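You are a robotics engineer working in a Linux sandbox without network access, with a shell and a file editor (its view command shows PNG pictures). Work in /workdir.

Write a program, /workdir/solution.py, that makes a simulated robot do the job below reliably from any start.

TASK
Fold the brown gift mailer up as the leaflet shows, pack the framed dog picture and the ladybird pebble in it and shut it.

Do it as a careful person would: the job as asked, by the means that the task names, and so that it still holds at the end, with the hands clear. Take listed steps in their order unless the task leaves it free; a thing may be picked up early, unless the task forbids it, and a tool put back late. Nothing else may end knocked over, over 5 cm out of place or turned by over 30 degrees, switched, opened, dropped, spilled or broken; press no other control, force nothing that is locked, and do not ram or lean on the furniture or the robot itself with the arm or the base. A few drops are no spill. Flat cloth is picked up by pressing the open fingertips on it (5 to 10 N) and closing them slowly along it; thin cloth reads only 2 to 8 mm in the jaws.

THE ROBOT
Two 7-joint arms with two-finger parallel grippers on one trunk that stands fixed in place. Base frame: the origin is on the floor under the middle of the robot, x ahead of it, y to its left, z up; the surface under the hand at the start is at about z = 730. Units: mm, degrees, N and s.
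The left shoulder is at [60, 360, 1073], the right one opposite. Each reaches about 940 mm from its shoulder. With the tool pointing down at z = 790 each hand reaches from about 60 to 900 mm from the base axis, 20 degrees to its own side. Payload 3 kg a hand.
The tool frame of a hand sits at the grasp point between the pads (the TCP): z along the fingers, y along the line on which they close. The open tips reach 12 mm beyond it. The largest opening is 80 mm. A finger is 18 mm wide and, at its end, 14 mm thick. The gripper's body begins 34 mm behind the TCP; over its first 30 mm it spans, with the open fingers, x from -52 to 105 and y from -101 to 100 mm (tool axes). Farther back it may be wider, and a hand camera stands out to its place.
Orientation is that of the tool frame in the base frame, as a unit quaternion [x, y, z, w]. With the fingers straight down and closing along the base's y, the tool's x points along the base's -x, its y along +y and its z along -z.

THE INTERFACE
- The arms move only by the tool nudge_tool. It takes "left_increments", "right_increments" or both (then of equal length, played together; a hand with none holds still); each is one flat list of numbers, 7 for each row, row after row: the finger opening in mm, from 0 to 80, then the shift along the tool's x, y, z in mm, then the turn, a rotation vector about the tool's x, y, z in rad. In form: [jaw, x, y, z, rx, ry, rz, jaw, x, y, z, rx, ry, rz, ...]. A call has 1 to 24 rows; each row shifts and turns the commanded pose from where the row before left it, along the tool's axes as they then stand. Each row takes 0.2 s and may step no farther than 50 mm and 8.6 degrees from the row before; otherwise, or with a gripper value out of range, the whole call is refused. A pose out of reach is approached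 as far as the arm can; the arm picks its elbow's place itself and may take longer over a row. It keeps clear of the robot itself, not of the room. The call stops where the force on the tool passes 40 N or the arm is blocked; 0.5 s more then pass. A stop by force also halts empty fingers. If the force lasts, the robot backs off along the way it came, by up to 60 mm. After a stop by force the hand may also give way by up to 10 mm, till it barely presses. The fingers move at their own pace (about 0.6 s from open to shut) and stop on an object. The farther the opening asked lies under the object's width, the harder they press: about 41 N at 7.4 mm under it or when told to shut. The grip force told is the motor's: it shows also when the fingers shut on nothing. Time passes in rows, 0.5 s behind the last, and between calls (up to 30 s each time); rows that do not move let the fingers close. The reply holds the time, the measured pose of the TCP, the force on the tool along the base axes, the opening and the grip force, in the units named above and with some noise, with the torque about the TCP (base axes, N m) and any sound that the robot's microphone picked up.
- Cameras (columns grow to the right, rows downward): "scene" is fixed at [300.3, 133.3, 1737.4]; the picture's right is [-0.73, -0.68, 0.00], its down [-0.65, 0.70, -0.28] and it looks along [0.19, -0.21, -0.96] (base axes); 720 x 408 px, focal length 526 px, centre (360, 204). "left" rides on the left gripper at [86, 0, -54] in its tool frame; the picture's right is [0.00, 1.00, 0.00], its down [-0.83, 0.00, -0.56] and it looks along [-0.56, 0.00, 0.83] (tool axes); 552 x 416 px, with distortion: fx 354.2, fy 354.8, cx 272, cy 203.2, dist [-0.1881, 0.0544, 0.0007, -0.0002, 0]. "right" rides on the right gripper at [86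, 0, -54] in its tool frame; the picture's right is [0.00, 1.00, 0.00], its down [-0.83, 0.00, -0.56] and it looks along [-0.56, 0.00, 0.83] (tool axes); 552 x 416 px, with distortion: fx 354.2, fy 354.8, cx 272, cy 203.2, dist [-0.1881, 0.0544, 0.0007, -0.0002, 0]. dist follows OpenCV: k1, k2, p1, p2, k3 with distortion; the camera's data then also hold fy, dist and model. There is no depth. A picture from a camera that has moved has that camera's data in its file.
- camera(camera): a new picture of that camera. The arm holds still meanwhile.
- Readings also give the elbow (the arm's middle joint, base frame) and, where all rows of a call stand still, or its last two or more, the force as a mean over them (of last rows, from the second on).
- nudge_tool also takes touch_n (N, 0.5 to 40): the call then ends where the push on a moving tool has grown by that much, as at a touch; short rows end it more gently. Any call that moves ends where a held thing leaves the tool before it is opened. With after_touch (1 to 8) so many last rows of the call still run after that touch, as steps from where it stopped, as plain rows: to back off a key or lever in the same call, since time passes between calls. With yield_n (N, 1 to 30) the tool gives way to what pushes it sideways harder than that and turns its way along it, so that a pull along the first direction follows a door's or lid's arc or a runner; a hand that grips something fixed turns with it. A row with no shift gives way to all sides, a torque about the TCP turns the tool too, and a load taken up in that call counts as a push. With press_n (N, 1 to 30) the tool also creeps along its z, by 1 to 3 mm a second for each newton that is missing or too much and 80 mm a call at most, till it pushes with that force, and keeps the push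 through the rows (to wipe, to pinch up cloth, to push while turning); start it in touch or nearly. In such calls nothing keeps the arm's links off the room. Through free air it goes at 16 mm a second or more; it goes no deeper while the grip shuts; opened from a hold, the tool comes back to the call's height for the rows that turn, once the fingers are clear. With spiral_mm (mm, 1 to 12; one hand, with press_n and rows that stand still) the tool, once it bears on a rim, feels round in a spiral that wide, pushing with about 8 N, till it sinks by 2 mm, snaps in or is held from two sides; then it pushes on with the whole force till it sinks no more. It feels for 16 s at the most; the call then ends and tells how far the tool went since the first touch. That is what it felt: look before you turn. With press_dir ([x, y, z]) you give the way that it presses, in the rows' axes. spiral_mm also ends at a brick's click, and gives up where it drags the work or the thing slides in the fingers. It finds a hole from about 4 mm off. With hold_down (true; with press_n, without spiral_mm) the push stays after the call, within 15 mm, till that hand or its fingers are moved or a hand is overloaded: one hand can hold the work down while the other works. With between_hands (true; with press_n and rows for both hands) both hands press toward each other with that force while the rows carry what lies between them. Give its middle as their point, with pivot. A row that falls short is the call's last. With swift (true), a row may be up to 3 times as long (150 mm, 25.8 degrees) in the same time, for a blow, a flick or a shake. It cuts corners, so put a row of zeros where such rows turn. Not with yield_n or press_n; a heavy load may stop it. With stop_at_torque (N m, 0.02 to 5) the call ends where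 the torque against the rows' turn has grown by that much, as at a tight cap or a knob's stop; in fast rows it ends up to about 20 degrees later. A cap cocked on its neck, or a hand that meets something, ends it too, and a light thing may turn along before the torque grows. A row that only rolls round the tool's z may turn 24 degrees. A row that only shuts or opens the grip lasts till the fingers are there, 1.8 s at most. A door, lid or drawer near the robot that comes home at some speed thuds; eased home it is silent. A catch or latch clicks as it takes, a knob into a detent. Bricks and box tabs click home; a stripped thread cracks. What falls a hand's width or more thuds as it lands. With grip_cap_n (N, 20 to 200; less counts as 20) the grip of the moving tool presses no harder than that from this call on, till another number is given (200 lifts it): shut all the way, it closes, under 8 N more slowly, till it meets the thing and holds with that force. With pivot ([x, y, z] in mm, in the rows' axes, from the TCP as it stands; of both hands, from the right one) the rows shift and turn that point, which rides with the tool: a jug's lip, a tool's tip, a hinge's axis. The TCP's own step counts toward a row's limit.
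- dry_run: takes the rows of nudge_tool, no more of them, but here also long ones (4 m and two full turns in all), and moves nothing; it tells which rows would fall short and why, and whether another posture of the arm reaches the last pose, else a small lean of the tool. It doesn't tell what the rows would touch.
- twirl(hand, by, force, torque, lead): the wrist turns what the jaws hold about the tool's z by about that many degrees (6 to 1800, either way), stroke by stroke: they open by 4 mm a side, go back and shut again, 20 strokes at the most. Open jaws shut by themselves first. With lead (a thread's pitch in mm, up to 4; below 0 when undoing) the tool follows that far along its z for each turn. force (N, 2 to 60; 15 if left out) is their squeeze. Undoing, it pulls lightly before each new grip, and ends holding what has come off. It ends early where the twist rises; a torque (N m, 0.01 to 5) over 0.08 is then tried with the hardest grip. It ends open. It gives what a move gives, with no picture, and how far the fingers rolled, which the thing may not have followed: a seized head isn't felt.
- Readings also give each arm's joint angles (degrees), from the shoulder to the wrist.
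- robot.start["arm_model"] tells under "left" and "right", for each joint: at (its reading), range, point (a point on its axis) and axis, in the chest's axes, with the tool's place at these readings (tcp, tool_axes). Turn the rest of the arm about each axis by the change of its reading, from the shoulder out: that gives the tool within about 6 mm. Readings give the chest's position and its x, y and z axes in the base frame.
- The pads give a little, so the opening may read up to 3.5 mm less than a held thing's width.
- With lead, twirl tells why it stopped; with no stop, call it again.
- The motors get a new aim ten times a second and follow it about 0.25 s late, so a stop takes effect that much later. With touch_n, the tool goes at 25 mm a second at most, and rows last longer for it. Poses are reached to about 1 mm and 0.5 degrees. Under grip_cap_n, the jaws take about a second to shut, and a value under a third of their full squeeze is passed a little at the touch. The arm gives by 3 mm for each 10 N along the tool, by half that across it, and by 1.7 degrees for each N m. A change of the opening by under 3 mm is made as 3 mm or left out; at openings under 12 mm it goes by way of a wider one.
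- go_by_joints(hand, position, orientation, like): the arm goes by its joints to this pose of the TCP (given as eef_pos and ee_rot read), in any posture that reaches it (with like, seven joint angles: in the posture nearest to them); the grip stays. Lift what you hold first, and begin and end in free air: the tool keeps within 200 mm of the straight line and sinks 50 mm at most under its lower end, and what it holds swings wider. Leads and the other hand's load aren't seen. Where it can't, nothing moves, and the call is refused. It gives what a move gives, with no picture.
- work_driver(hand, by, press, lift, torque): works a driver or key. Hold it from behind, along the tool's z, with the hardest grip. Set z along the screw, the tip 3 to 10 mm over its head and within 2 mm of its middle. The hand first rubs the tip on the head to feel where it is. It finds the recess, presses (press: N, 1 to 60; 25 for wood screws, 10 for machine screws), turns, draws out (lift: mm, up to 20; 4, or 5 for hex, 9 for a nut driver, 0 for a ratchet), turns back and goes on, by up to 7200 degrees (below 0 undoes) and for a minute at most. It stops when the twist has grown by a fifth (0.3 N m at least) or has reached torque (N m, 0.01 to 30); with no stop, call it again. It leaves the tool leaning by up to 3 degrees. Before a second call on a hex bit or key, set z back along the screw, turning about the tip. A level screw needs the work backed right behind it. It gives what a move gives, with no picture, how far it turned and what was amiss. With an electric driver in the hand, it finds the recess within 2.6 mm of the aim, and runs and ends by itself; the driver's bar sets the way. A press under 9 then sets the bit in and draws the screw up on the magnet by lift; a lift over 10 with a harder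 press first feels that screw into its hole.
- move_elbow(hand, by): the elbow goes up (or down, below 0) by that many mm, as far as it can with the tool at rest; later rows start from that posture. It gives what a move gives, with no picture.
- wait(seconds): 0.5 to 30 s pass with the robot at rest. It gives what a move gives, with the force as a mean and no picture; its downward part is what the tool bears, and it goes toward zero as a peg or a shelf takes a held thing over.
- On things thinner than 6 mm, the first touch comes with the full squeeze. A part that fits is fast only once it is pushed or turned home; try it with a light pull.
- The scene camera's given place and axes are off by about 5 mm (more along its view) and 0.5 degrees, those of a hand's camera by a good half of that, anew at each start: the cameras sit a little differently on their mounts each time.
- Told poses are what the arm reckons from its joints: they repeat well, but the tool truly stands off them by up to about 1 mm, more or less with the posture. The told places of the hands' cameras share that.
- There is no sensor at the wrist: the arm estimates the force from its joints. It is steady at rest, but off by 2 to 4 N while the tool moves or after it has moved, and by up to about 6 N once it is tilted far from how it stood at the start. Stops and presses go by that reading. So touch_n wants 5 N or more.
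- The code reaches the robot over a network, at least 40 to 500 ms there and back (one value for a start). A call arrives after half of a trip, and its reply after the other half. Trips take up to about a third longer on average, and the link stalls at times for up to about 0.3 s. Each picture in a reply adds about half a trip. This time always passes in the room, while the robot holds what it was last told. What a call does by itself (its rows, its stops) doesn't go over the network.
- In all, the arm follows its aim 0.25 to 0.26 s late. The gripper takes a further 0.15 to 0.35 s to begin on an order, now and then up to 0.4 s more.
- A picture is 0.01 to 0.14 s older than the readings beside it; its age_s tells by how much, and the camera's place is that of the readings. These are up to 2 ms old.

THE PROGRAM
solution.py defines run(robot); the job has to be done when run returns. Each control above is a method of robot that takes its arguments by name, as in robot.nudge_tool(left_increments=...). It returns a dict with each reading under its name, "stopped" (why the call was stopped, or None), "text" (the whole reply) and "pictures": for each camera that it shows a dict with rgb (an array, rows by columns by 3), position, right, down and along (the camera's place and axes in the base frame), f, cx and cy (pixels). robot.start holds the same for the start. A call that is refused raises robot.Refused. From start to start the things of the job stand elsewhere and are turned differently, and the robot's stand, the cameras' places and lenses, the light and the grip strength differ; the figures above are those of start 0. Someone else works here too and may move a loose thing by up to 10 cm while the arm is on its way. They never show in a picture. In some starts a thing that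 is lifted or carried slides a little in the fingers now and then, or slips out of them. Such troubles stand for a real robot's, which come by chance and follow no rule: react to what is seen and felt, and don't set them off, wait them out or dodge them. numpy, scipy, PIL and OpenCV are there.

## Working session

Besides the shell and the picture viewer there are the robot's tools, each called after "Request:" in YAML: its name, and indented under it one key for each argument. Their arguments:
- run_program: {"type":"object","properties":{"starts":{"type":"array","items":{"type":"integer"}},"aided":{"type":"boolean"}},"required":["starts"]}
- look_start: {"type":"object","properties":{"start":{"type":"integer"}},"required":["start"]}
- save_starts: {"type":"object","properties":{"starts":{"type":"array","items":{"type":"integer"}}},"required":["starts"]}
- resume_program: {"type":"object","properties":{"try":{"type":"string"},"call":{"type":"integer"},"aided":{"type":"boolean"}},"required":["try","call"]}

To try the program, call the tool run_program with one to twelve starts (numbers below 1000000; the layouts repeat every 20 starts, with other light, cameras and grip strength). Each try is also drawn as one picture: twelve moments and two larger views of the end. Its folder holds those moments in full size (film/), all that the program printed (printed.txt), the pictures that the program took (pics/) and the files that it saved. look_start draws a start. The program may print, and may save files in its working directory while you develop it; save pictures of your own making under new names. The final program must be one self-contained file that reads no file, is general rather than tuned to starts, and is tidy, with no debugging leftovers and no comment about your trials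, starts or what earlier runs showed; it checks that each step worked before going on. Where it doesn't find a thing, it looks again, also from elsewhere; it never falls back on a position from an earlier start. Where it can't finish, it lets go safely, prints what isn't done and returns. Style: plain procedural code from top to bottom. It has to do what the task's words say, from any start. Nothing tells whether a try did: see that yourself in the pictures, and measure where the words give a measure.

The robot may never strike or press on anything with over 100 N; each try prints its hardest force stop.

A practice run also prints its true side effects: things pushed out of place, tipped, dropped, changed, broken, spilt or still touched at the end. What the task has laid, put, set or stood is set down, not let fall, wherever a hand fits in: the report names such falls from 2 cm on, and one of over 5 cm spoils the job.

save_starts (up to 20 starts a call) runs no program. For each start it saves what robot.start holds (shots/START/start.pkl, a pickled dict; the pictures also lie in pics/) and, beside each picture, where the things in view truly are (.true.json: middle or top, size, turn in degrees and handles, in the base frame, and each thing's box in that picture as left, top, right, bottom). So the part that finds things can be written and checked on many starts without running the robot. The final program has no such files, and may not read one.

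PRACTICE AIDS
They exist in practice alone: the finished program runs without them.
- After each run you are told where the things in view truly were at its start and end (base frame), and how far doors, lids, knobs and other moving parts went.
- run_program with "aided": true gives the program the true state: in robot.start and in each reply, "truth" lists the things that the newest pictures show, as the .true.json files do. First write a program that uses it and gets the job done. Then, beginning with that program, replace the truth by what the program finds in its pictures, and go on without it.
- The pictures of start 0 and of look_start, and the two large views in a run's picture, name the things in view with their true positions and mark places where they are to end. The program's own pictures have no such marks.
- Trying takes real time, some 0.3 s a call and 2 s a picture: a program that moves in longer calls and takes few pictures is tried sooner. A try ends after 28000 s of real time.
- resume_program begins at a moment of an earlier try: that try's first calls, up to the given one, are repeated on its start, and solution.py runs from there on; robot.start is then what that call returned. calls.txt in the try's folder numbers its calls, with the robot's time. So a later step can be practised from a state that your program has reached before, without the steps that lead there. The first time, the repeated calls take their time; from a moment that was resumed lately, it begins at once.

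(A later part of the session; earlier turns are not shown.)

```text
truly, at the start (base frame, mm): brown gift mailer middle [448.0, -43.0, 731.0], turned 136.0 degrees; framed dog picture middle [543.0, -303.0, 738.0], turned -65.0 degrees; brown gift mailer inside top [445.0, -46.0, 733.0], turned 136.0 degrees; ladybird pebble middle [524.0, 272.0, 740.0], turned -81.0 degrees; brown gift mailer left inner wall middle [577.0, -166.0, 731.0], turned to -0.0 degrees (shut 90.0, open 0.0); yellow painted t-shirt middle [746.0, 360.0, 762.0], its own corners (two of the hem, then the upper outer ends) [[667.0, 355.0, 731.0], [739.0, 364.0, 731.0], [795.0, 261.0, 731.0], [691.0, 436.0, 731.0]], the middle of its top edge [830.0, 337.0, 735.0], 20% lying open; brown gift mailer right front ear middle [429.0, 85.0, 731.0], turned to -0.0 degrees (shut 90.0, open 0.0); brown gift mailer left wall top middle [554.0, -144.0, 731.0], turned to -0.0 degrees (shut 90.0, open 0.0); brown gift mailer left outer wall middle [530.0, -121.0, 731.0], turned to -0.0 degrees (shut 90.0, open 0.0); brown gift mailer front wall middle [504.0, 15.0, 731.0], turned to 0.0 degrees (shut 90.0, open 0.0); brown gift mailer left back ear middle [467.0, -171.0, 731.0], turned to 0.0 degrees (shut 90.0, open 0.0); teal painting smock middle [749.0, -367.0, 754.0], its own corners (two of the hem, then the upper outer ends) [[762.0, -271.0, 735.0], [837.0, -453.0, 733.0], [774.0, -410.0, 738.0], [694.0, -372.0, 733.0]], the middle of its top edge [815.0, -343.0, 731.0], 20% lying open; brown gift mailer left lid wing middle [405.0, -224.0, 731.0], turned to 0.0 degrees (shut 90.0, open 0.0); brown gift mailer left front ear middle [577.0, -56.0, 731.0], turned to -0.0 degrees (shut 90.0, open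 0.0); brown gift mailer right outer wall middle [366.0, 35.0, 731.0], turned to -0.0 degrees (shut 90.0, open 0.0); brown gift mailer right wall top middle [343.0, 57.0, 731.0], turned to -0.0 degrees (shut 90.0, open 0.0)
truly, at the end (base frame, mm): brown gift mailer right wall top middle [437.0, -85.0, 791.0], turned to 90.2 degrees (shut 90.0, open 0.0); brown gift mailer left wall top middle [434.0, 76.0, 791.0], turned to 89.4 degrees (shut 90.0, open 0.0); brown gift mailer right lid wing middle [438.0, -75.0, 768.0], turned to 95.2 degrees (shut 90.0, open 0.0); brown gift mailer right outer wall middle [437.0, -88.0, 761.0], turned to 89.5 degrees (shut 90.0, open 0.0); brown gift mailer left outer wall middle [434.0, 79.0, 761.0], turned to 89.5 degrees (shut 90.0, open 0.0); brown gift mailer left lid wing middle [435.0, 65.0, 768.0], turned to 95.3 degrees (shut 90.0, open 0.0); brown gift mailer right inner wall middle [437.0, -81.0, 762.0], turned to 89.1 degrees (shut 90.0, open 0.0); brown gift mailer left inner wall middle [434.0, 72.0, 762.0], turned to 89.9 degrees (shut 90.0, open 0.0); brown gift mailer lid middle [436.0, -5.0, 789.0], turned to 90.5 degrees (shut 90.0, open 0.0); brown gift mailer back wall middle [486.0, -4.0, 761.0], turned to 90.8 degrees (shut 90.0, open 0.0); brown gift mailer front wall middle [384.0, -6.0, 761.0], turned to 89.6 degrees (shut 90.0, open 0.0); yellow painted t-shirt middle [746.0, 360.0, 762.0], its own corners (two of the hem, then the upper outer ends) [[667.0, 355.0, 731.0], [739.0, 364.0, 731.0], [795.0, 261.0, 731.0], [691.0, 436.0, 731.0]], the middle of its top edge [830.0, 337.0, 735.0], 20% lying open
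truly, parts that move: brown gift mailer left inner wall turns from 90 (shut) to 0 (open) degrees: -0 at the start, -0 to 108.4 on the way, 89.9 at the end; brown gift mailer right front ear turns from 90 (shut) to 0 (open) degrees: -0 at the start, -0 to 164.9 on the way, 89.4 at the end; brown gift mailer left wall top turns from 90 (shut) to 0 (open) degrees: -0 at the start, -0 to 98.5 on the way, 89.4 at the end; brown gift mailer left outer wall turns from 90 (shut) to 0 (open) degrees: -0 at the start, -0.6 to 90.4 on the way, 89.5 at the end; brown gift mailer front wall turns from 90 (shut) to 0 (open) degrees: 0 at the start, 0 to 126.6 on the way, 89.6 at the end; brown gift mailer left back ear turns from 90 (shut) to 0 (open) degrees: 0 at the start, -17.3 to 160.1 on the way, 89.4 at the end; brown gift mailer left lid wing turns from 90 (shut) to 0 (open) degrees: 0 at the start, -0.1 to 164.5 on the way, 95.3 at the end; brown gift mailer left front ear turns from 90 (shut) to 0 (open) degrees: -0 at the start, -59.2 to 164 on the way, 89.4 at the end
Could not move the pebble aside: the pebble is not gripped squarely
The mailer is folded, packed and shut.

start 253: the program ran to its end; ended at 845 s after 396 calls; force stops 0; side effects: none; picture: runs/081_start253/film.png
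truly, at the start (base frame, mm): brown gift mailer middle [452.0, -41.0, 731.0], turned -94.0 degrees; framed dog picture middle [523.0, -290.0, 738.0], turned -141.0 degrees; brown gift mailer inside top [456.0, -41.0, 733.0], turned -94.0 degrees; ladybird pebble middle [536.0, 242.0, 740.0], turned -96.0 degrees; yellow painted t-shirt middle [746.0, 360.0, 762.0], its own corners (two of the hem, then the upper outer ends) [[667.0, 355.0, 731.0], [739.0, 364.0, 731.0], [795.0, 261.0, 731.0], [691.0, 436.0, 731.0]], the middle of its top edge [830.0, 337.0, 735.0], 20% lying open; brown gift mailer right back ear middle [523.0, -149.0, 731.0], turned to 0.0 degrees (shut 90.0, open 0.0); brown gift mailer right inner wall middle [438.0, -218.0, 731.0], turned to -0.0 degrees (shut 90.0, open 0.0); brown gift mailer right wall top middle [441.0, -187.0, 731.0], turned to -0.0 degrees (shut 90.0, open 0.0); brown gift mailer right outer wall middle [443.0, -154.0, 731.0], turned to -0.0 degrees (shut 90.0, open 0.0); brown gift mailer right lid wing middle [605.0, -146.0, 731.0], turned to 0.0 degrees (shut 90.0, open 0.0); brown gift mailer back wall middle [533.0, -47.0, 731.0], turned to -0.0 degrees (shut 90.0, open 0.0); brown gift mailer right front ear middle [365.0, -137.0, 731.0], turned to -0.0 degrees (shut 90.0, open 0.0); brown gift mailer lid middle [612.0, -53.0, 731.0], turned to -0.0 degrees (shut 90.0, open 0.0); brown gift mailer left inner wall middle [465.0, 136.0, 731.0], turned to -0.0 degrees (shut 90.0, open 0.0); brown gift mailer tuck flap middle [687.0, -59.0, 731.0], turned to -0.0 degrees (shut 90.0, open 0.0); brown gift mailer left back ear middle [539.0, 55.0, 731.0], turned to 0.0 degrees (shut 90.0, open 0.0)
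truly, at the end (base frame, mm): brown gift mailer right wall top middle [443.0, -80.0, 791.0], turned to 90.2 degrees (shut 90.0, open 0.0); brown gift mailer left wall top middle [437.0, 80.0, 790.0], turned to 90.7 degrees (shut 90.0, open 0.0); brown gift mailer right outer wall middle [443.0, -84.0, 761.0], turned to 89.5 degrees (shut 90.0, open 0.0); brown gift mailer right lid wing middle [444.0, -70.0, 768.0], turned to 95.5 degrees (shut 90.0, open 0.0); brown gift mailer left lid wing middle [438.0, 70.0, 768.0], turned to 94.6 degrees (shut 90.0, open 0.0); brown gift mailer left outer wall middle [437.0, 83.0, 761.0], turned to 89.5 degrees (shut 90.0, open 0.0); brown gift mailer right inner wall middle [443.0, -76.0, 762.0], turned to 89.1 degrees (shut 90.0, open 0.0); brown gift mailer left inner wall middle [437.0, 76.0, 762.0], turned to 88.6 degrees (shut 90.0, open 0.0); brown gift mailer lid middle [441.0, 0.0, 789.0], turned to 90.2 degrees (shut 90.0, open 0.0); brown gift mailer tuck flap middle [391.0, -2.0, 762.0], turned to 89.4 degrees (shut 90.0, open 0.0); brown gift mailer back wall middle [491.0, 2.0, 761.0], turned to 91.0 degrees (shut 90.0, open 0.0); brown gift mailer front wall middle [388.0, -2.0, 761.0], turned to 89.3 degrees (shut 90.0, open 0.0); yellow painted t-shirt middle [746.0, 360.0, 762.0], its own corners (two of the hem, then the upper outer ends) [[667.0, 355.0, 731.0], [739.0, 364.0, 731.0], [795.0, 261.0, 731.0], [691.0, 436.0, 731.0]], the middle of its top edge [830.0, 337.0, 735.0], 20% lying open
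truly, parts that move: brown gift mailer right back ear turns from 90 (shut) to 0 (open) degrees: 0 at the start, -14.4 to 162.4 on the way, 89.5 at the end; brown gift mailer right inner wall turns from 90 (shut) to 0 (open) degrees: -0 at the start, -0 to 108.3 on the way, 89.1 at the end; brown gift mailer right wall top turns from 90 (shut) to 0 (open) degrees: -0 at the start, -0.5 to 99.3 on the way, 90.2 at the end; brown gift mailer right outer wall turns from 90 (shut) to 0 (open) degrees: -0 at the start, -1.8 to 90.5 on the way, 89.5 at the end; brown gift mailer right lid wing turns from 90 (shut) to 0 (open) degrees: 0 at the start, -10.8 to 164.3 on the way, 95.5 at the end; brown gift mailer back wall turns from 90 (shut) to 0 (open) degrees: -0 at the start, -0.4 to 143.1 on the way, 91 at the end; brown gift mailer right front ear turns from 90 (shut) to 0 (open) degrees: -0 at the start, -2.4 to 163.2 on the way, 89.4 at the end; brown gift mailer lid turns from 90 (shut) to 0 (open) degrees: -0 at the start, -1.3 to 90.2 on the way, 90.2 at the end
The mailer is folded, packed and shut.

start 254: the program ran to its end; ended at 808 s after 397 calls; force stops 0; side effects: none; picture: runs/081_start254/film.png
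truly, at the start (base frame, mm): brown gift mailer middle [595.0, 4.0, 731.0], turned -120.0 degrees; framed dog picture middle [660.0, -270.0, 738.0], turned 35.0 degrees; brown gift mailer inside top [598.0, 2.0, 733.0], turned -120.0 degrees; ladybird pebble middle [685.0, 271.0, 740.0], turned -73.0 degrees; brown gift mailer right inner wall middle [506.0, -151.0, 731.0], turned to -0.0 degrees (shut 90.0, open 0.0); brown gift mailer right wall top middle [522.0, -123.0, 731.0], turned to -0.0 degrees (shut 90.0, open 0.0); brown gift mailer right outer wall middle [539.0, -94.0, 731.0], turned to -0.0 degrees (shut 90.0, open 0.0); brown gift mailer right back ear middle [613.0, -125.0, 731.0], turned to 0.0 degrees (shut 90.0, open 0.0); brown gift mailer right front ear middle [475.0, -46.0, 731.0], turned to -0.0 degrees (shut 90.0, open 0.0); brown gift mailer left inner wall middle [683.0, 158.0, 731.0], turned to -0.0 degrees (shut 90.0, open 0.0); brown gift mailer left front ear middle [577.0, 132.0, 731.0], turned to -0.0 degrees (shut 90.0, open 0.0); brown gift mailer left wall top middle [667.0, 130.0, 731.0], turned to -0.0 degrees (shut 90.0, open 0.0); brown gift mailer right lid wing middle [688.0, -157.0, 731.0], turned to 0.0 degrees (shut 90.0, open 0.0); brown gift mailer left outer wall middle [651.0, 102.0, 731.0], turned to -0.0 degrees (shut 90.0, open 0.0); brown gift mailer back wall middle [665.0, -37.0, 731.0], turned to -0.0 degrees (shut 90.0, open 0.0); yellow painted t-shirt middle [846.0, 359.0, 762.0], its own corners (two of the hem, then the upper outer ends) [[767.0, 355.0, 731.0], [839.0, 363.0, 731.0], [895.0, 261.0, 731.0], [791.0, 436.0, 731.0]], the middle of its top edge [930.0, 337.0, 735.0], 20% lying open
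truly, at the end (base frame, mm): brown gift mailer left wall top middle [484.0, 76.0, 791.0], turned to 88.3 degrees (shut 90.0, open 0.0); brown gift mailer right wall top middle [482.0, -85.0, 791.0], turned to 89.1 degrees (shut 90.0, open 0.0); brown gift mailer left outer wall middle [484.0, 79.0, 761.0], turned to 89.5 degrees (shut 90.0, open 0.0); brown gift mailer right lid wing middle [483.0, -75.0, 768.0], turned to 94.7 degrees (shut 90.0, open 0.0); brown gift mailer left lid wing middle [485.0, 65.0, 768.0], turned to 95.9 degrees (shut 90.0, open 0.0); brown gift mailer right outer wall middle [482.0, -88.0, 761.0], turned to 89.5 degrees (shut 90.0, open 0.0); brown gift mailer left inner wall middle [484.0, 72.0, 762.0], turned to 91.0 degrees (shut 90.0, open 0.0); brown gift mailer right inner wall middle [482.0, -81.0, 762.0], turned to 90.2 degrees (shut 90.0, open 0.0); brown gift mailer lid middle [483.0, -4.0, 789.0], turned to 90.2 degrees (shut 90.0, open 0.0); brown gift mailer back wall middle [534.0, -5.0, 761.0], turned to 91.0 degrees (shut 90.0, open 0.0); brown gift mailer front wall middle [431.0, -4.0, 761.0], turned to 89.4 degrees (shut 90.0, open 0.0)
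truly, parts that move: brown gift mailer right inner wall turns from 90 (shut) to 0 (open) degrees: -0 at the start, -0 to 99.5 on the way, 90.2 at the end; brown gift mailer right wall top turns from 90 (shut) to 0 (open) degrees: -0 at the start, -0.5 to 99.3 on the way, 89.1 at the end; brown gift mailer right outer wall turns from 90 (shut) to 0 (open) degrees: -0 at the start, -2.5 to 90.4 on the way, 89.5 at the end; brown gift mailer right back ear turns from 90 (shut) to 0 (open) degrees: 0 at the start, -17.7 to 162.3 on the way, 89.5 at the end; brown gift mailer right front ear turns from 90 (shut) to 0 (open) degrees: -0 at the start, -0 to 163.1 on the way, 89.4 at the end; brown gift mailer left inner wall turns from 90 (shut) to 0 (open) degrees: -0 at the start, -0 to 108.7 on the way, 91 at the end; brown gift mailer left front ear turns from 90 (shut) to 0 (open) degrees: -0 at the start, -0 to 164.5 on the way, 89.4 at the end; brown gift mailer left wall top turns from 90 (shut) to 0 (open) degrees: -0 at the start, -0 to 98.7 on the way, 88.3 at the end
The mailer is folded, packed and shut.

start 258: the program ran to its end; ended at 830 s after 427 calls; force stops 0; side effects: none; picture: runs/081_start258/film.png
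truly, at the start (base frame, mm): brown gift mailer middle [408.0, -5.0, 731.0], turned -72.0 degrees; framed dog picture middle [477.0, -253.0, 738.0], turned -109.0 degrees; brown gift mailer inside top [412.0, -3.0, 733.0], turned -72.0 degrees; ladybird pebble middle [483.0, 345.0, 740.0], turned -89.0 degrees; brown gift mailer left back ear middle [453.0, 117.0, 731.0], turned to 0.0 degrees (shut 90.0, open 0.0); brown gift mailer left lid wing middle [533.0, 133.0, 731.0], turned to 0.0 degrees (shut 90.0, open 0.0); brown gift mailer left inner wall middle [354.0, 165.0, 731.0], turned to -0.0 degrees (shut 90.0, open 0.0); brown gift mailer left wall top middle [364.0, 134.0, 731.0], turned to -0.0 degrees (shut 90.0, open 0.0); brown gift mailer right inner wall middle [462.0, -174.0, 731.0], turned to -0.0 degrees (shut 90.0, open 0.0); teal painting smock middle [699.0, -317.0, 754.0], its own corners (two of the hem, then the upper outer ends) [[712.0, -221.0, 735.0], [787.0, -403.0, 733.0], [724.0, -360.0, 738.0], [644.0, -322.0, 733.0]], the middle of its top edge [765.0, -293.0, 731.0], 20% lying open; brown gift mailer left outer wall middle [374.0, 103.0, 731.0], turned to -0.0 degrees (shut 90.0, open 0.0); brown gift mailer right wall top middle [452.0, -144.0, 731.0], turned to -0.0 degrees (shut 90.0, open 0.0); brown gift mailer right outer wall middle [442.0, -112.0, 731.0], turned to -0.0 degrees (shut 90.0, open 0.0); brown gift mailer right back ear middle [515.0, -78.0, 731.0], turned to 0.0 degrees (shut 90.0, open 0.0); brown gift mailer lid middle [561.0, 44.0, 731.0], turned to -0.0 degrees (shut 90.0, open 0.0); brown gift mailer back wall middle [486.0, 20.0, 731.0], turned to -0.0 degrees (shut 90.0, open 0.0)
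truly, at the end (base frame, mm): brown gift mailer right wall top middle [446.0, -77.0, 791.0], turned to 88.3 degrees (shut 90.0, open 0.0); brown gift mailer left wall top middle [442.0, 83.0, 791.0], turned to 89.7 degrees (shut 90.0, open 0.0); brown gift mailer right lid wing middle [447.0, -68.0, 768.0], turned to 93.4 degrees (shut 90.0, open 0.0); brown gift mailer right outer wall middle [446.0, -81.0, 761.0], turned to 89.5 degrees (shut 90.0, open 0.0); brown gift mailer left lid wing middle [443.0, 74.0, 768.0], turned to 92.9 degrees (shut 90.0, open 0.0); brown gift mailer left outer wall middle [442.0, 86.0, 761.0], turned to 89.5 degrees (shut 90.0, open 0.0); brown gift mailer right inner wall middle [446.0, -74.0, 762.0], turned to 91.0 degrees (shut 90.0, open 0.0); brown gift mailer left inner wall middle [442.0, 79.0, 762.0], turned to 89.6 degrees (shut 90.0, open 0.0); brown gift mailer lid middle [445.0, 3.0, 790.0], turned to 90.1 degrees (shut 90.0, open 0.0); brown gift mailer front wall middle [392.0, 1.0, 761.0], turned to 89.3 degrees (shut 90.0, open 0.0); brown gift mailer back wall middle [495.0, 4.0, 761.0], turned to 91.1 degrees (shut 90.0, open 0.0); teal painting smock middle [699.0, -317.0, 754.0], its own corners (two of the hem, then the upper outer ends) [[712.0, -221.0, 735.0], [787.0, -403.0, 733.0], [724.0, -360.0, 738.0], [644.0, -322.0, 733.0]], the middle of its top edge [765.0, -293.0, 731.0], 20% lying open; yellow painted t-shirt middle [696.0, 410.0, 762.0], its own corners (two of the hem, then the upper outer ends) [[617.0, 405.0, 731.0], [689.0, 414.0, 731.0], [745.0, 311.0, 731.0], [641.0, 486.0, 731.0]], the middle of its top edge [780.0, 387.0, 735.0], 20% lying open
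truly, parts that move: brown gift mailer left back ear turns from 90 (shut) to 0 (open) degrees: 0 at the start, -16.8 to 160.4 on the way, 89.5 at the end; brown gift mailer left lid wing turns from 90 (shut) to 0 (open) degrees: 0 at the start, -0.1 to 163.6 on the way, 92.9 at the end; brown gift mailer left inner wall turns from 90 (shut) to 0 (open) degrees: -0 at the start, -0 to 102.7 on the way, 89.6 at the end; brown gift mailer left wall top turns from 90 (shut) to 0 (open) degrees: -0 at the start, -0 to 98.6 on the way, 89.7 at the end; brown gift mailer right inner wall turns from 90 (shut) to 0 (open) degrees: -0 at the start, -0 to 111.3 on the way, 91 at the end; brown gift mailer left outer wall turns from 90 (shut) to 0 (open) degrees: -0 at the start, -0 to 90.5 on the way, 89.5 at the end; brown gift mailer right wall top turns from 90 (shut) to 0 (open) degrees: -0 at the start, -0.5 to 99.4 on the way, 88.3 at the end; brown gift mailer right outer wall turns from 90 (shut) to 0 (open) degrees: -0 at the start, -2.5 to 90.5 on the way, 89.5 at the end
Could not pack the pebble: stopped in row 8 (left hand): the held thing left the tool; the commanded pose is now the measured one
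The mailer is folded, packed and shut.

start 259: the program ran to its end; ended at 869 s after 402 calls; force stops 0; side effects: none; picture: runs/081_start259/film.png
truly, at the start (base frame, mm): brown gift mailer middle [431.0, 109.0, 731.0], turned -65.0 degrees; framed dog picture middle [512.0, -249.0, 738.0], turned 72.0 degrees; brown gift mailer inside top [434.0, 111.0, 733.0], turned -65.0 degrees; ladybird pebble middle [489.0, 352.0, 740.0], turned -119.0 degrees; brown gift mailer right inner wall middle [506.0, -52.0, 731.0], turned to -0.0 degrees (shut 90.0, open 0.0); mailer leaflet middle [797.0, 16.0, 863.0], turned -99.0 degrees; teal painting smock middle [699.0, -317.0, 754.0], its own corners (two of the hem, then the upper outer ends) [[712.0, -221.0, 735.0], [787.0, -403.0, 733.0], [723.0, -360.0, 738.0], [644.0, -323.0, 733.0]], the middle of its top edge [765.0, -293.0, 731.0], 20% lying open; brown gift mailer right wall top middle [493.0, -23.0, 731.0], turned to -0.0 degrees (shut 90.0, open 0.0); yellow painted t-shirt middle [696.0, 409.0, 762.0], its own corners (two of the hem, then the upper outer ends) [[617.0, 405.0, 731.0], [689.0, 413.0, 731.0], [745.0, 311.0, 731.0], [641.0, 486.0, 731.0]], the middle of its top edge [780.0, 387.0, 735.0], 20% lying open; brown gift mailer right outer wall middle [479.0, 7.0, 731.0], turned to -0.0 degrees (shut 90.0, open 0.0); brown gift mailer right back ear middle [546.0, 50.0, 731.0], turned to 0.0 degrees (shut 90.0, open 0.0); brown gift mailer left lid wing middle [537.0, 262.0, 731.0], turned to 0.0 degrees (shut 90.0, open 0.0); brown gift mailer right front ear middle [402.0, -17.0, 731.0], turned to -0.0 degrees (shut 90.0, open 0.0); brown gift mailer right lid wing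 middle [616.0, 93.0, 731.0], turned to 0.0 degrees (shut 90.0, open 0.0); brown gift mailer left back ear middle [459.0, 236.0, 731.0], turned to 0.0 degrees (shut 90.0, open 0.0); brown gift mailer tuck flap middle [645.0, 210.0, 731.0], turned to -0.0 degrees (shut 90.0, open 0.0)
truly, at the end (base frame, mm): brown gift mailer middle [442.0, -6.0, 731.0], turned -90.0 degrees; brown gift mailer right wall top middle [442.0, -86.0, 791.0], turned to 89.4 degrees (shut 90.0, open 0.0); brown gift mailer left wall top middle [443.0, 74.0, 791.0], turned to 89.4 degrees (shut 90.0, open 0.0); brown gift mailer right lid wing middle [443.0, -76.0, 768.0], turned to 94.8 degrees (shut 90.0, open 0.0); brown gift mailer right outer wall middle [442.0, -90.0, 761.0], turned to 89.5 degrees (shut 90.0, open 0.0); brown gift mailer left lid wing middle [444.0, 64.0, 768.0], turned to 94.8 degrees (shut 90.0, open 0.0); brown gift mailer left outer wall middle [443.0, 77.0, 761.0], turned to 89.5 degrees (shut 90.0, open 0.0); brown gift mailer right inner wall middle [442.0, -83.0, 762.0], turned to 89.9 degrees (shut 90.0, open 0.0); brown gift mailer left inner wall middle [443.0, 70.0, 762.0], turned to 89.9 degrees (shut 90.0, open 0.0); brown gift mailer lid middle [443.0, -6.0, 789.0], turned to 90.4 degrees (shut 90.0, open 0.0); brown gift mailer tuck flap middle [394.0, -6.0, 763.0], turned to 89.2 degrees (shut 90.0, open 0.0); brown gift mailer back wall middle [493.0, -6.0, 761.0], turned to 90.8 degrees (shut 90.0, open 0.0); brown gift mailer front wall middle [390.0, -6.0, 761.0], turned to 89.5 degrees (shut 90.0, open 0.0); teal painting smock middle [699.0, -317.0, 754.0], its own corners (two of the hem, then the upper outer ends) [[712.0, -221.0, 735.0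], [787.0, -403.0, 733.0], [723.0, -360.0, 738.0], [644.0, -323.0, 733.0]], the middle of its top edge [765.0, -293.0, 731.0], 20% lying open; yellow painted t-shirt middle [696.0, 409.0, 762.0], its own corners (two of the hem, then the upper outer ends) [[617.0, 405.0, 731.0], [689.0, 413.0, 731.0], [745.0, 311.0, 731.0], [641.0, 486.0, 731.0]], the middle of its top edge [780.0, 387.0, 735.0], 20% lying open
truly, parts that move: brown gift mailer right inner wall turns from 90 (shut) to 0 (open) degrees: -0 at the start, -0 to 108.7 on the way, 89.9 at the end; brown gift mailer right wall top turns from 90 (shut) to 0 (open) degrees: -0 at the start, -0.5 to 99.4 on the way, 89.4 at the end; brown gift mailer right outer wall turns from 90 (shut) to 0 (open) degrees: -0 at the start, -2.6 to 90.5 on the way, 89.5 at the end; brown gift mailer right back ear turns from 90 (shut) to 0 (open) degrees: 0 at the start, -16.3 to 163 on the way, 89.4 at the end; brown gift mailer left lid wing turns from 90 (shut) to 0 (open) degrees: 0 at the start, -0.8 to 164.6 on the way, 94.8 at the end; brown gift mailer right front ear turns from 90 (shut) to 0 (open) degrees: -0 at the start, -0 to 164.4 on the way, 89.4 at the end; brown gift mailer right lid wing turns from 90 (shut) to 0 (open) degrees: 0 at the start, -7.7 to 164.1 on the way, 94.8 at the end; brown gift mailer left back ear turns from 90 (shut) to 0 (open) degrees: 0 at the start, -16.3 to 162.9 on the way, 89.4 at the end
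The mailer is folded, packed and shut.

start 241: the program ran to its end; ended at 816 s after 397 calls; force stops 0; side effects: none; picture: runs/081_start241/film.png
truly, at the start (base frame, mm): brown gift mailer middle [444.0, 26.0, 731.0], turned -148.0 degrees; framed dog picture middle [576.0, -360.0, 738.0], turned 15.0 degrees; brown gift mailer inside top [446.0, 22.0, 733.0], turned -148.0 degrees; ladybird pebble middle [552.0, 291.0, 740.0], turned -72.0 degrees; brown gift mailer left inner wall middle [594.0, 121.0, 731.0], turned to -0.0 degrees (shut 90.0, open 0.0); yellow painted t-shirt middle [746.0, 360.0, 762.0], its own corners (two of the hem, then the upper outer ends) [[667.0, 355.0, 731.0], [739.0, 364.0, 731.0], [795.0, 261.0, 731.0], [691.0, 436.0, 731.0]], the middle of its top edge [830.0, 337.0, 735.0], 20% lying open; brown gift mailer left wall top middle [567.0, 104.0, 731.0], turned to -0.0 degrees (shut 90.0, open 0.0); brown gift mailer left outer wall middle [540.0, 86.0, 731.0], turned to -0.0 degrees (shut 90.0, open 0.0); brown gift mailer left front ear middle [488.0, 148.0, 731.0], turned to -0.0 degrees (shut 90.0, open 0.0); brown gift mailer tuck flap middle [570.0, -174.0, 731.0], turned to -0.0 degrees (shut 90.0, open 0.0); teal painting smock middle [749.0, -367.0, 754.0], its own corners (two of the hem, then the upper outer ends) [[762.0, -271.0, 735.0], [837.0, -453.0, 733.0], [774.0, -410.0, 738.0], [694.0, -372.0, 733.0]], the middle of its top edge [815.0, -343.0, 731.0], 20% lying open; mailer leaflet middle [810.0, -12.0, 863.0], turned -75.0 degrees; brown gift mailer left back ear middle [573.0, 13.0, 731.0], turned to 0.0 degrees (shut 90.0, open 0.0); brown gift mailer lid middle [530.0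, -110.0, 731.0], turned to -0.0 degrees (shut 90.0, open 0.0); brown gift mailer right lid wing middle [451.0, -160.0, 731.0], turned to 0.0 degrees (shut 90.0, open 0.0); brown gift mailer left lid wing middle [609.0, -60.0, 731.0], turned to 0.0 degrees (shut 90.0, open 0.0)
truly, at the end (base frame, mm): brown gift mailer right wall top middle [439.0, -86.0, 791.0], turned to 88.9 degrees (shut 90.0, open 0.0); brown gift mailer left wall top middle [444.0, 74.0, 791.0], turned to 83.9 degrees (shut 90.0, open 0.0); brown gift mailer right lid wing middle [440.0, -76.0, 768.0], turned to 95.3 degrees (shut 90.0, open 0.0); brown gift mailer right outer wall middle [439.0, -89.0, 761.0], turned to 89.5 degrees (shut 90.0, open 0.0); brown gift mailer left lid wing middle [445.0, 64.0, 768.0], turned to 95.0 degrees (shut 90.0, open 0.0); brown gift mailer left outer wall middle [444.0, 78.0, 761.0], turned to 89.6 degrees (shut 90.0, open 0.0); brown gift mailer right inner wall middle [439.0, -82.0, 762.0], turned to 90.4 degrees (shut 90.0, open 0.0); brown gift mailer left inner wall middle [444.0, 71.0, 763.0], turned to 95.3 degrees (shut 90.0, open 0.0); brown gift mailer lid middle [442.0, -6.0, 790.0], turned to 90.3 degrees (shut 90.0, open 0.0); brown gift mailer back wall middle [493.0, -7.0, 761.0], turned to 90.8 degrees (shut 90.0, open 0.0); brown gift mailer tuck flap middle [393.0, -4.0, 763.0], turned to 89.3 degrees (shut 90.0, open 0.0); brown gift mailer front wall middle [390.0, -4.0, 761.0], turned to 89.6 degrees (shut 90.0, open 0.0); yellow painted t-shirt middle [746.0, 360.0, 762.0], its own corners (two of the hem, then the upper outer ends) [[667.0, 355.0, 731.0], [739.0, 364.0, 731.0], [795.0, 261.0, 731.0], [691.0, 436.0, 731.0]],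 the middle of its top edge [830.0, 337.0, 735.0], 20% lying open
truly, parts that move: brown gift mailer left inner wall turns from 90 (shut) to 0 (open) degrees: -0 at the start, -0 to 101.8 on the way, 95.3 at the end; brown gift mailer left wall top turns from 90 (shut) to 0 (open) degrees: -0 at the start, -0 to 98.6 on the way, 83.9 at the end; brown gift mailer left outer wall turns from 90 (shut) to 0 (open) degrees: -0 at the start, -0 to 90.3 on the way, 89.6 at the end; brown gift mailer left front ear turns from 90 (shut) to 0 (open) degrees: -0 at the start, -0 to 164.2 on the way, 89.4 at the end; brown gift mailer tuck flap turns from 90 (shut) to 0 (open) degrees: -0 at the start, -3.6 to 107 on the way, 89.3 at the end; brown gift mailer left back ear turns from 90 (shut) to 0 (open) degrees: 0 at the start, -18.5 to 160.8 on the way, 89.5 at the end; brown gift mailer lid turns from 90 (shut) to 0 (open) degrees: -0 at the start, -0 to 90.3 on the way, 90.3 at the end; brown gift mailer right lid wing turns from 90 (shut) to 0 (open) degrees: 0 at the start, -8.7 to 165.5 on the way, 95.3 at the end
The mailer is folded, packed and shut.
```

View /workdir/runs/081_start242/film.png

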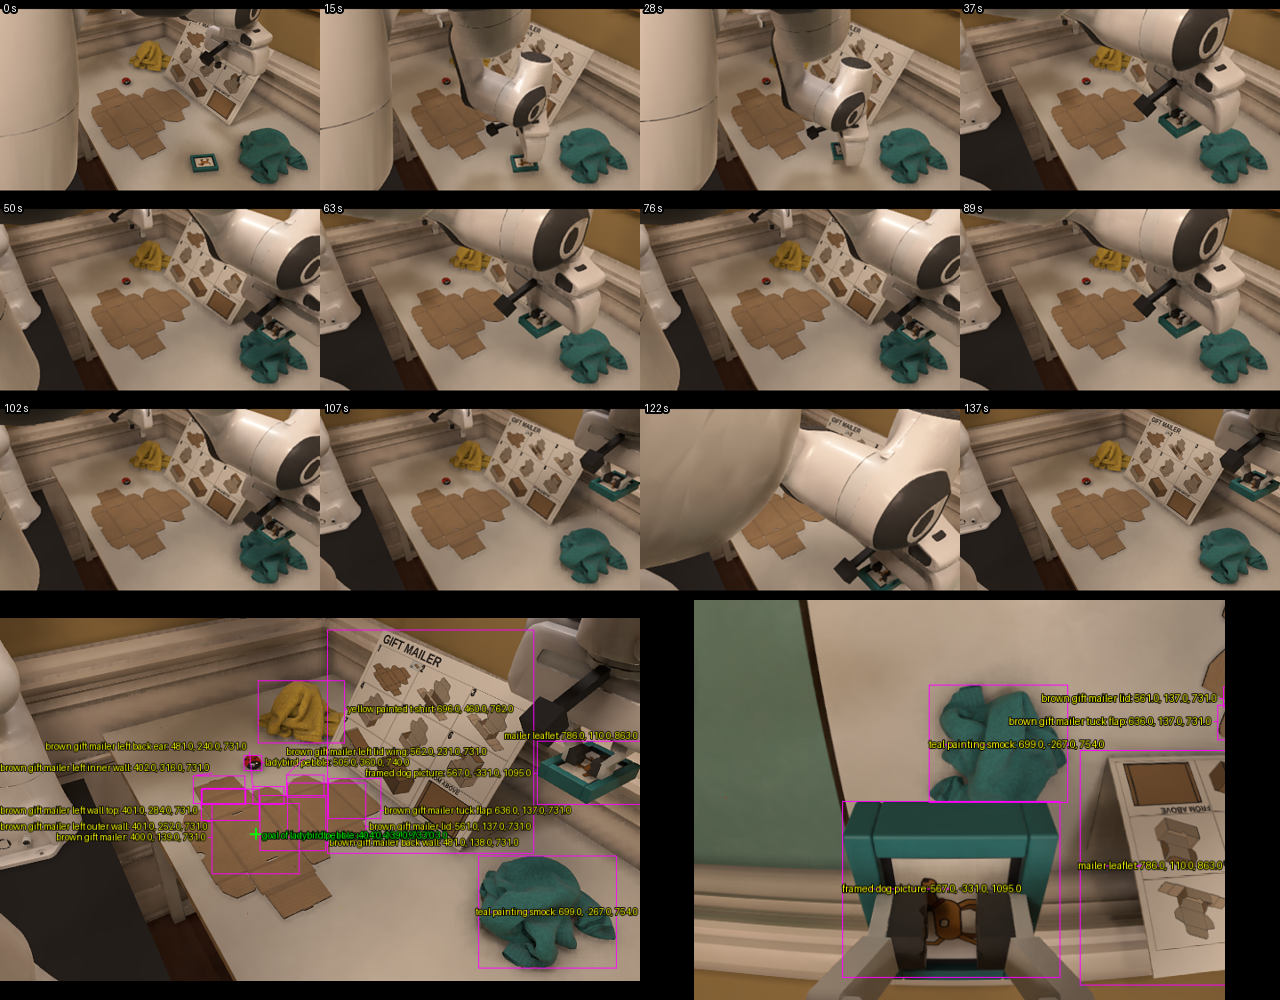

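```bash
cd /workdir; head -c 6000 runs/081_start242/calls.txt; ls runs/081_start242 runs/081_start242/pics | head -60; sed -n 1270,1379p solution.py
```

```text
1 2.9 s nudge_tool
2 3.3 s camera
3 3.9 s camera
4 7.3 s nudge_tool
5 7.7 s camera
6 8.3 s camera
7 15.5 s nudge_tool
8 15.9 s camera
9 17.6 s nudge_tool
10 20.1 s nudge_tool
11 22.3 s nudge_tool
12 24.0 s nudge_tool
13 25.6 s nudge_tool
14 28.3 s nudge_tool
15 30.0 s nudge_tool
16 36.9 s nudge_tool
17 37.3 s camera
18 38.0 s camera
19 40.6 s nudge_tool
20 41.0 s camera
21 41.6 s camera
22 44.7 s nudge_tool
23 45.1 s camera
24 45.7 s camera
25 50.0 s nudge_tool
26 50.4 s camera
27 51.0 s camera
28 53.9 s nudge_tool
29 55.6 s nudge_tool
30 58.3 s nudge_tool
31 60.0 s nudge_tool
32 62.6 s nudge_tool
33 63.0 s camera
34 63.7 s camera
35 66.3 s nudge_tool
36 66.7 s camera
37 67.3 s camera
38 70.5 s nudge_tool
39 70.9 s camera
40 71.5 s camera
41 75.1 s nudge_tool
42 75.5 s camera
43 76.1 s camera
44 79.0 s nudge_tool
45 80.8 s nudge_tool
46 83.6 s nudge_tool
47 85.3 s nudge_tool
48 87.8 s nudge_tool
49 88.2 s camera
50 88.9 s camera
51 91.7 s nudge_tool
52 92.1 s camera
53 92.7 s camera
54 95.8 s nudge_tool
55 96.2 s camera
56 96.8 s camera
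57 101.7 s nudge_tool
58 102.1 s camera
59 102.7 s camera
60 105.6 s nudge_tool
61 107.3 s nudge_tool
62 110.0 s nudge_tool
63 111.8 s nudge_tool
64 114.2 s nudge_tool
65 114.7 s camera
66 115.3 s camera
67 118.1 s nudge_tool
68 118.5 s camera
69 119.1 s camera
70 122.5 s nudge_tool
71 122.8 s camera
72 123.5 s camera
73 126.4 s nudge_tool
74 126.8 s camera
75 127.5 s camera
76 130.4 s nudge_tool
77 132.2 s nudge_tool
78 134.9 s nudge_tool
79 136.6 s nudge_tool
runs/081_start242:
calls.txt
film
film.png
pics
printed.txt
solution.py

runs/081_start242/pics:
000_left.json
000_left.png
000_right.json
000_right.png
000_scene.json
000_scene.png
002_right.json
002_right.png
003_left.json
003_left.png
006_right.json
006_right.png
007_left.json
007_left.png
010_right.json
010_right.png
022_right.json
022_right.png
023_left.json
023_left.png
025_right.json
025_right.png
026_left.json
026_left.png
029_right.json
029_right.png
030_left.json
030_left.png
033_right.json
033_right.png
034_left.json
034_left.png
042_right.json
042_right.png
043_left.json
043_left.png
045_right.json
045_right.png
046_left.json
046_left.png
049_right.json
049_right.png
050_left.json
050_left.png
052_right.json
052_right.png
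053_left.json
053_left.png
061_right.json
061_right.png
062_left.json
    locate()
    hold_rim(-s)
    first = by_wing(s, -20)
    ready(s, above(first, (s * 110, 0, 80)), 'level')
    go({s: [above(first, (s * 70, 0, 30)), above(first, (s * 30, 0, 0), 25)]})
    rest(s)
    go({s: [by_wing(s, fold) for fold in range(-20, 141, 10)]})
    go({s: [by_wing(s, 140, jaw) for jaw in (52, 44, 36, 30, 30)] + [astride_wing(s, jaw) for jaw in (26, 22, 18, 14, 14)]})
    pause(3)
    go({s: [astride_wing(s, jaw) for jaw in (18, 22, 22, 22)] + [above(astride_wing(s, 22), (s * 55, 0, 0), 8),
                                                                above(astride_wing(s, 22), (s * 170, 0, 60))]})
    leave_rim(-s)
    check_fold(HAND[s] + ' wing', 95, 75)


def behind_box(s, gap, w=42, u=0, pace=45):
    """Waypoint with both fingertips behind the back wall, the wrist leaning back and to its own side."""
    z = -mix(mix(W, s * U, 28), V, 40)
    return tip((s * u, 53.5 + gap, w), z, V, 56, pace, (-9, 0))


def on_lid(s, point, pace=8, lean=0):
    """Waypoint with the shut fingers' rear corner at a point, turned so that the palm reaches over the lid and leaning onto it."""
    return tip(np.asarray(point) - s * 22 * U, down(s * U, lean), mix(-V, s * U, 30), 0, pace, (-8, -s * 12))


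def shut_lid(s=-1):
    """Draw the lid down by the tuck flap, guide that inside the front wall and press the lid home, against the other hand."""
    wings = {side: HAND[side] + ' wing' for side in HAND}
    locate(scans={'lid': range(0, 91, 6), 'tuck': range(40, 101, 6), **dict.fromkeys(wings.values(), range(0, 97, 8))})
    for side, wing in wings.items():
        if S['folds'][wing] < 82 and S['folds']['lid'] < 20:
            fold_wing(side)
    start = S['folds']['lid']
    way = []
    for lid, tuck, reach in ((3, min(S['folds']['tuck'], 80), 32), (8, 88, 32), (20, 98, 32), (32, 101, 32), (42, 102, 33),
                             (50, 106, 36), (56, 111, 40), (61, 110, 40), (64, 107, 40)):
        lid = max(lid, min(start, 50))
        point = 52.5 * V + 60.5 * W + 99.5 * mix(W, -V, lid) + reach * mix(W, -V, lid + tuck) + 1.5 * mix(W, -V, lid + tuck - 90)
        way.append(on_lid(s, point, np.interp(lid, [56, 61], [8, 3]), np.interp(lid, [44, 56], [0, 8])))
    ready(s, tip((s * 150, -60, 240), -W, mix(-V, s * U, 30), 0), 'side')
    go({s: [tip((s * 10, -60, 215), -W, mix(-V, s * U, 30), 0), above(way[0], 35 * W), above(way[0], 8 * W, 15)]})
    confirm(-s)
    ready(-s, behind_box(-s, 25, 150, 220), 'behind')
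    rest(s)
    go({s: way[:3]})
    go({-s: [behind_box(-s, 25, 70, 80), behind_box(-s, 20)]})
    rest(-s)
    go({-s: [behind_box(-s, 0, pace=5)]})
    go({s: way[3:] + [on_lid(s, (0, -57, 64.5), 4, 8), on_lid(s, (0, -58, 52), 4, 8), on_lid(s, (0, -65, 22), 5), on_lid(s, (0, -65, 13), 2)]})
    pause(3)
    go({s: [on_lid(s, (0, -67, 25), 3), on_lid(s, (0, -75, 110), 20), tip((s * 200, -40, 160), -W, -V, 80)]})
    go({-s: [behind_box(-s, 20, pace=8), behind_box(-s, 25, 130, 60), behind_box(-s, 25, 150, 200)]})
    S['folds'].update(lid=90.0, tuck=90.0)
    locate(scans={'lid': range(0, 91, 3), 'tuck': range(40, 101, 6)})
    require(S['folds']['lid'] > 84 and S['folds']['tuck'] > 75, 'the lid is not shut')


# ---------------------------------------------------------------- the job

def let_go():
    """Set down what is lifted, open the fingers and back away."""
    for s, z in S['lifted'].items():
        drop = pose(s)[0][2] - z
        if opening(s) > 1.2 and drop > 2:
            try:
                feel(s, [shifted(s, -drop * W, 5)])
            except Trouble:
                pass
    S['lifted'].clear()
    for s in HAND:
        p, R = pose(s)
        if p[2] < TABLE + 260:
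            rest(s)
            jaw = min(80, max(opening(s) + 10, 30))
            for waypoints in ([(p + W, R, jaw, 45)] * 4 + [(p - 60 * R[:, 2], R, jaw, 12)], [(p - 60 * R[:, 2] + 70 * W, R, jaw, 20)]):
                try:
                    go({s: waypoints})
                except Trouble:
                    pass


def steps():
    return [('find the mailer', survey),
            *[('move the %s aside' % name, set_aside, name) for name in THINGS],
            ('fold the front wall', fold_front),
            ('raise the back wall', raise_back),
            ('crease the back wall', crease_back),
            *[('fold the %s ears' % HAND[s], fold_ears, s) for s in (1, -1)],
            *[('lock the %s side' % HAND[s], fold_side, s) for s in (-1, 1)],
            *[('pack the %s' % name, pack, name) for name in THINGS],
            ('fold the tuck flap', fold_tuck),
            *[('fold the %s wing' % HAND[s], fold_wing, s) for s in (1, -1)],
            ('shut the lid', shut_lid)]


def run(robot):
    begin(robot)
    left = steps()
    tries = 0
    while left and tries < 5:
        what, step, *arguments = left[0]
        try:
            step(*arguments)
            left, tries = left[1:], 0
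        except (Trouble, robot.Refused) as trouble:
            print('Could not %s: %s' % (what, trouble))
            let_go()
            tries += 1
    print('Not done: ' + ', '.join(step[0] for step in left) if left else 'The mailer is folded, packed and shut.')
```

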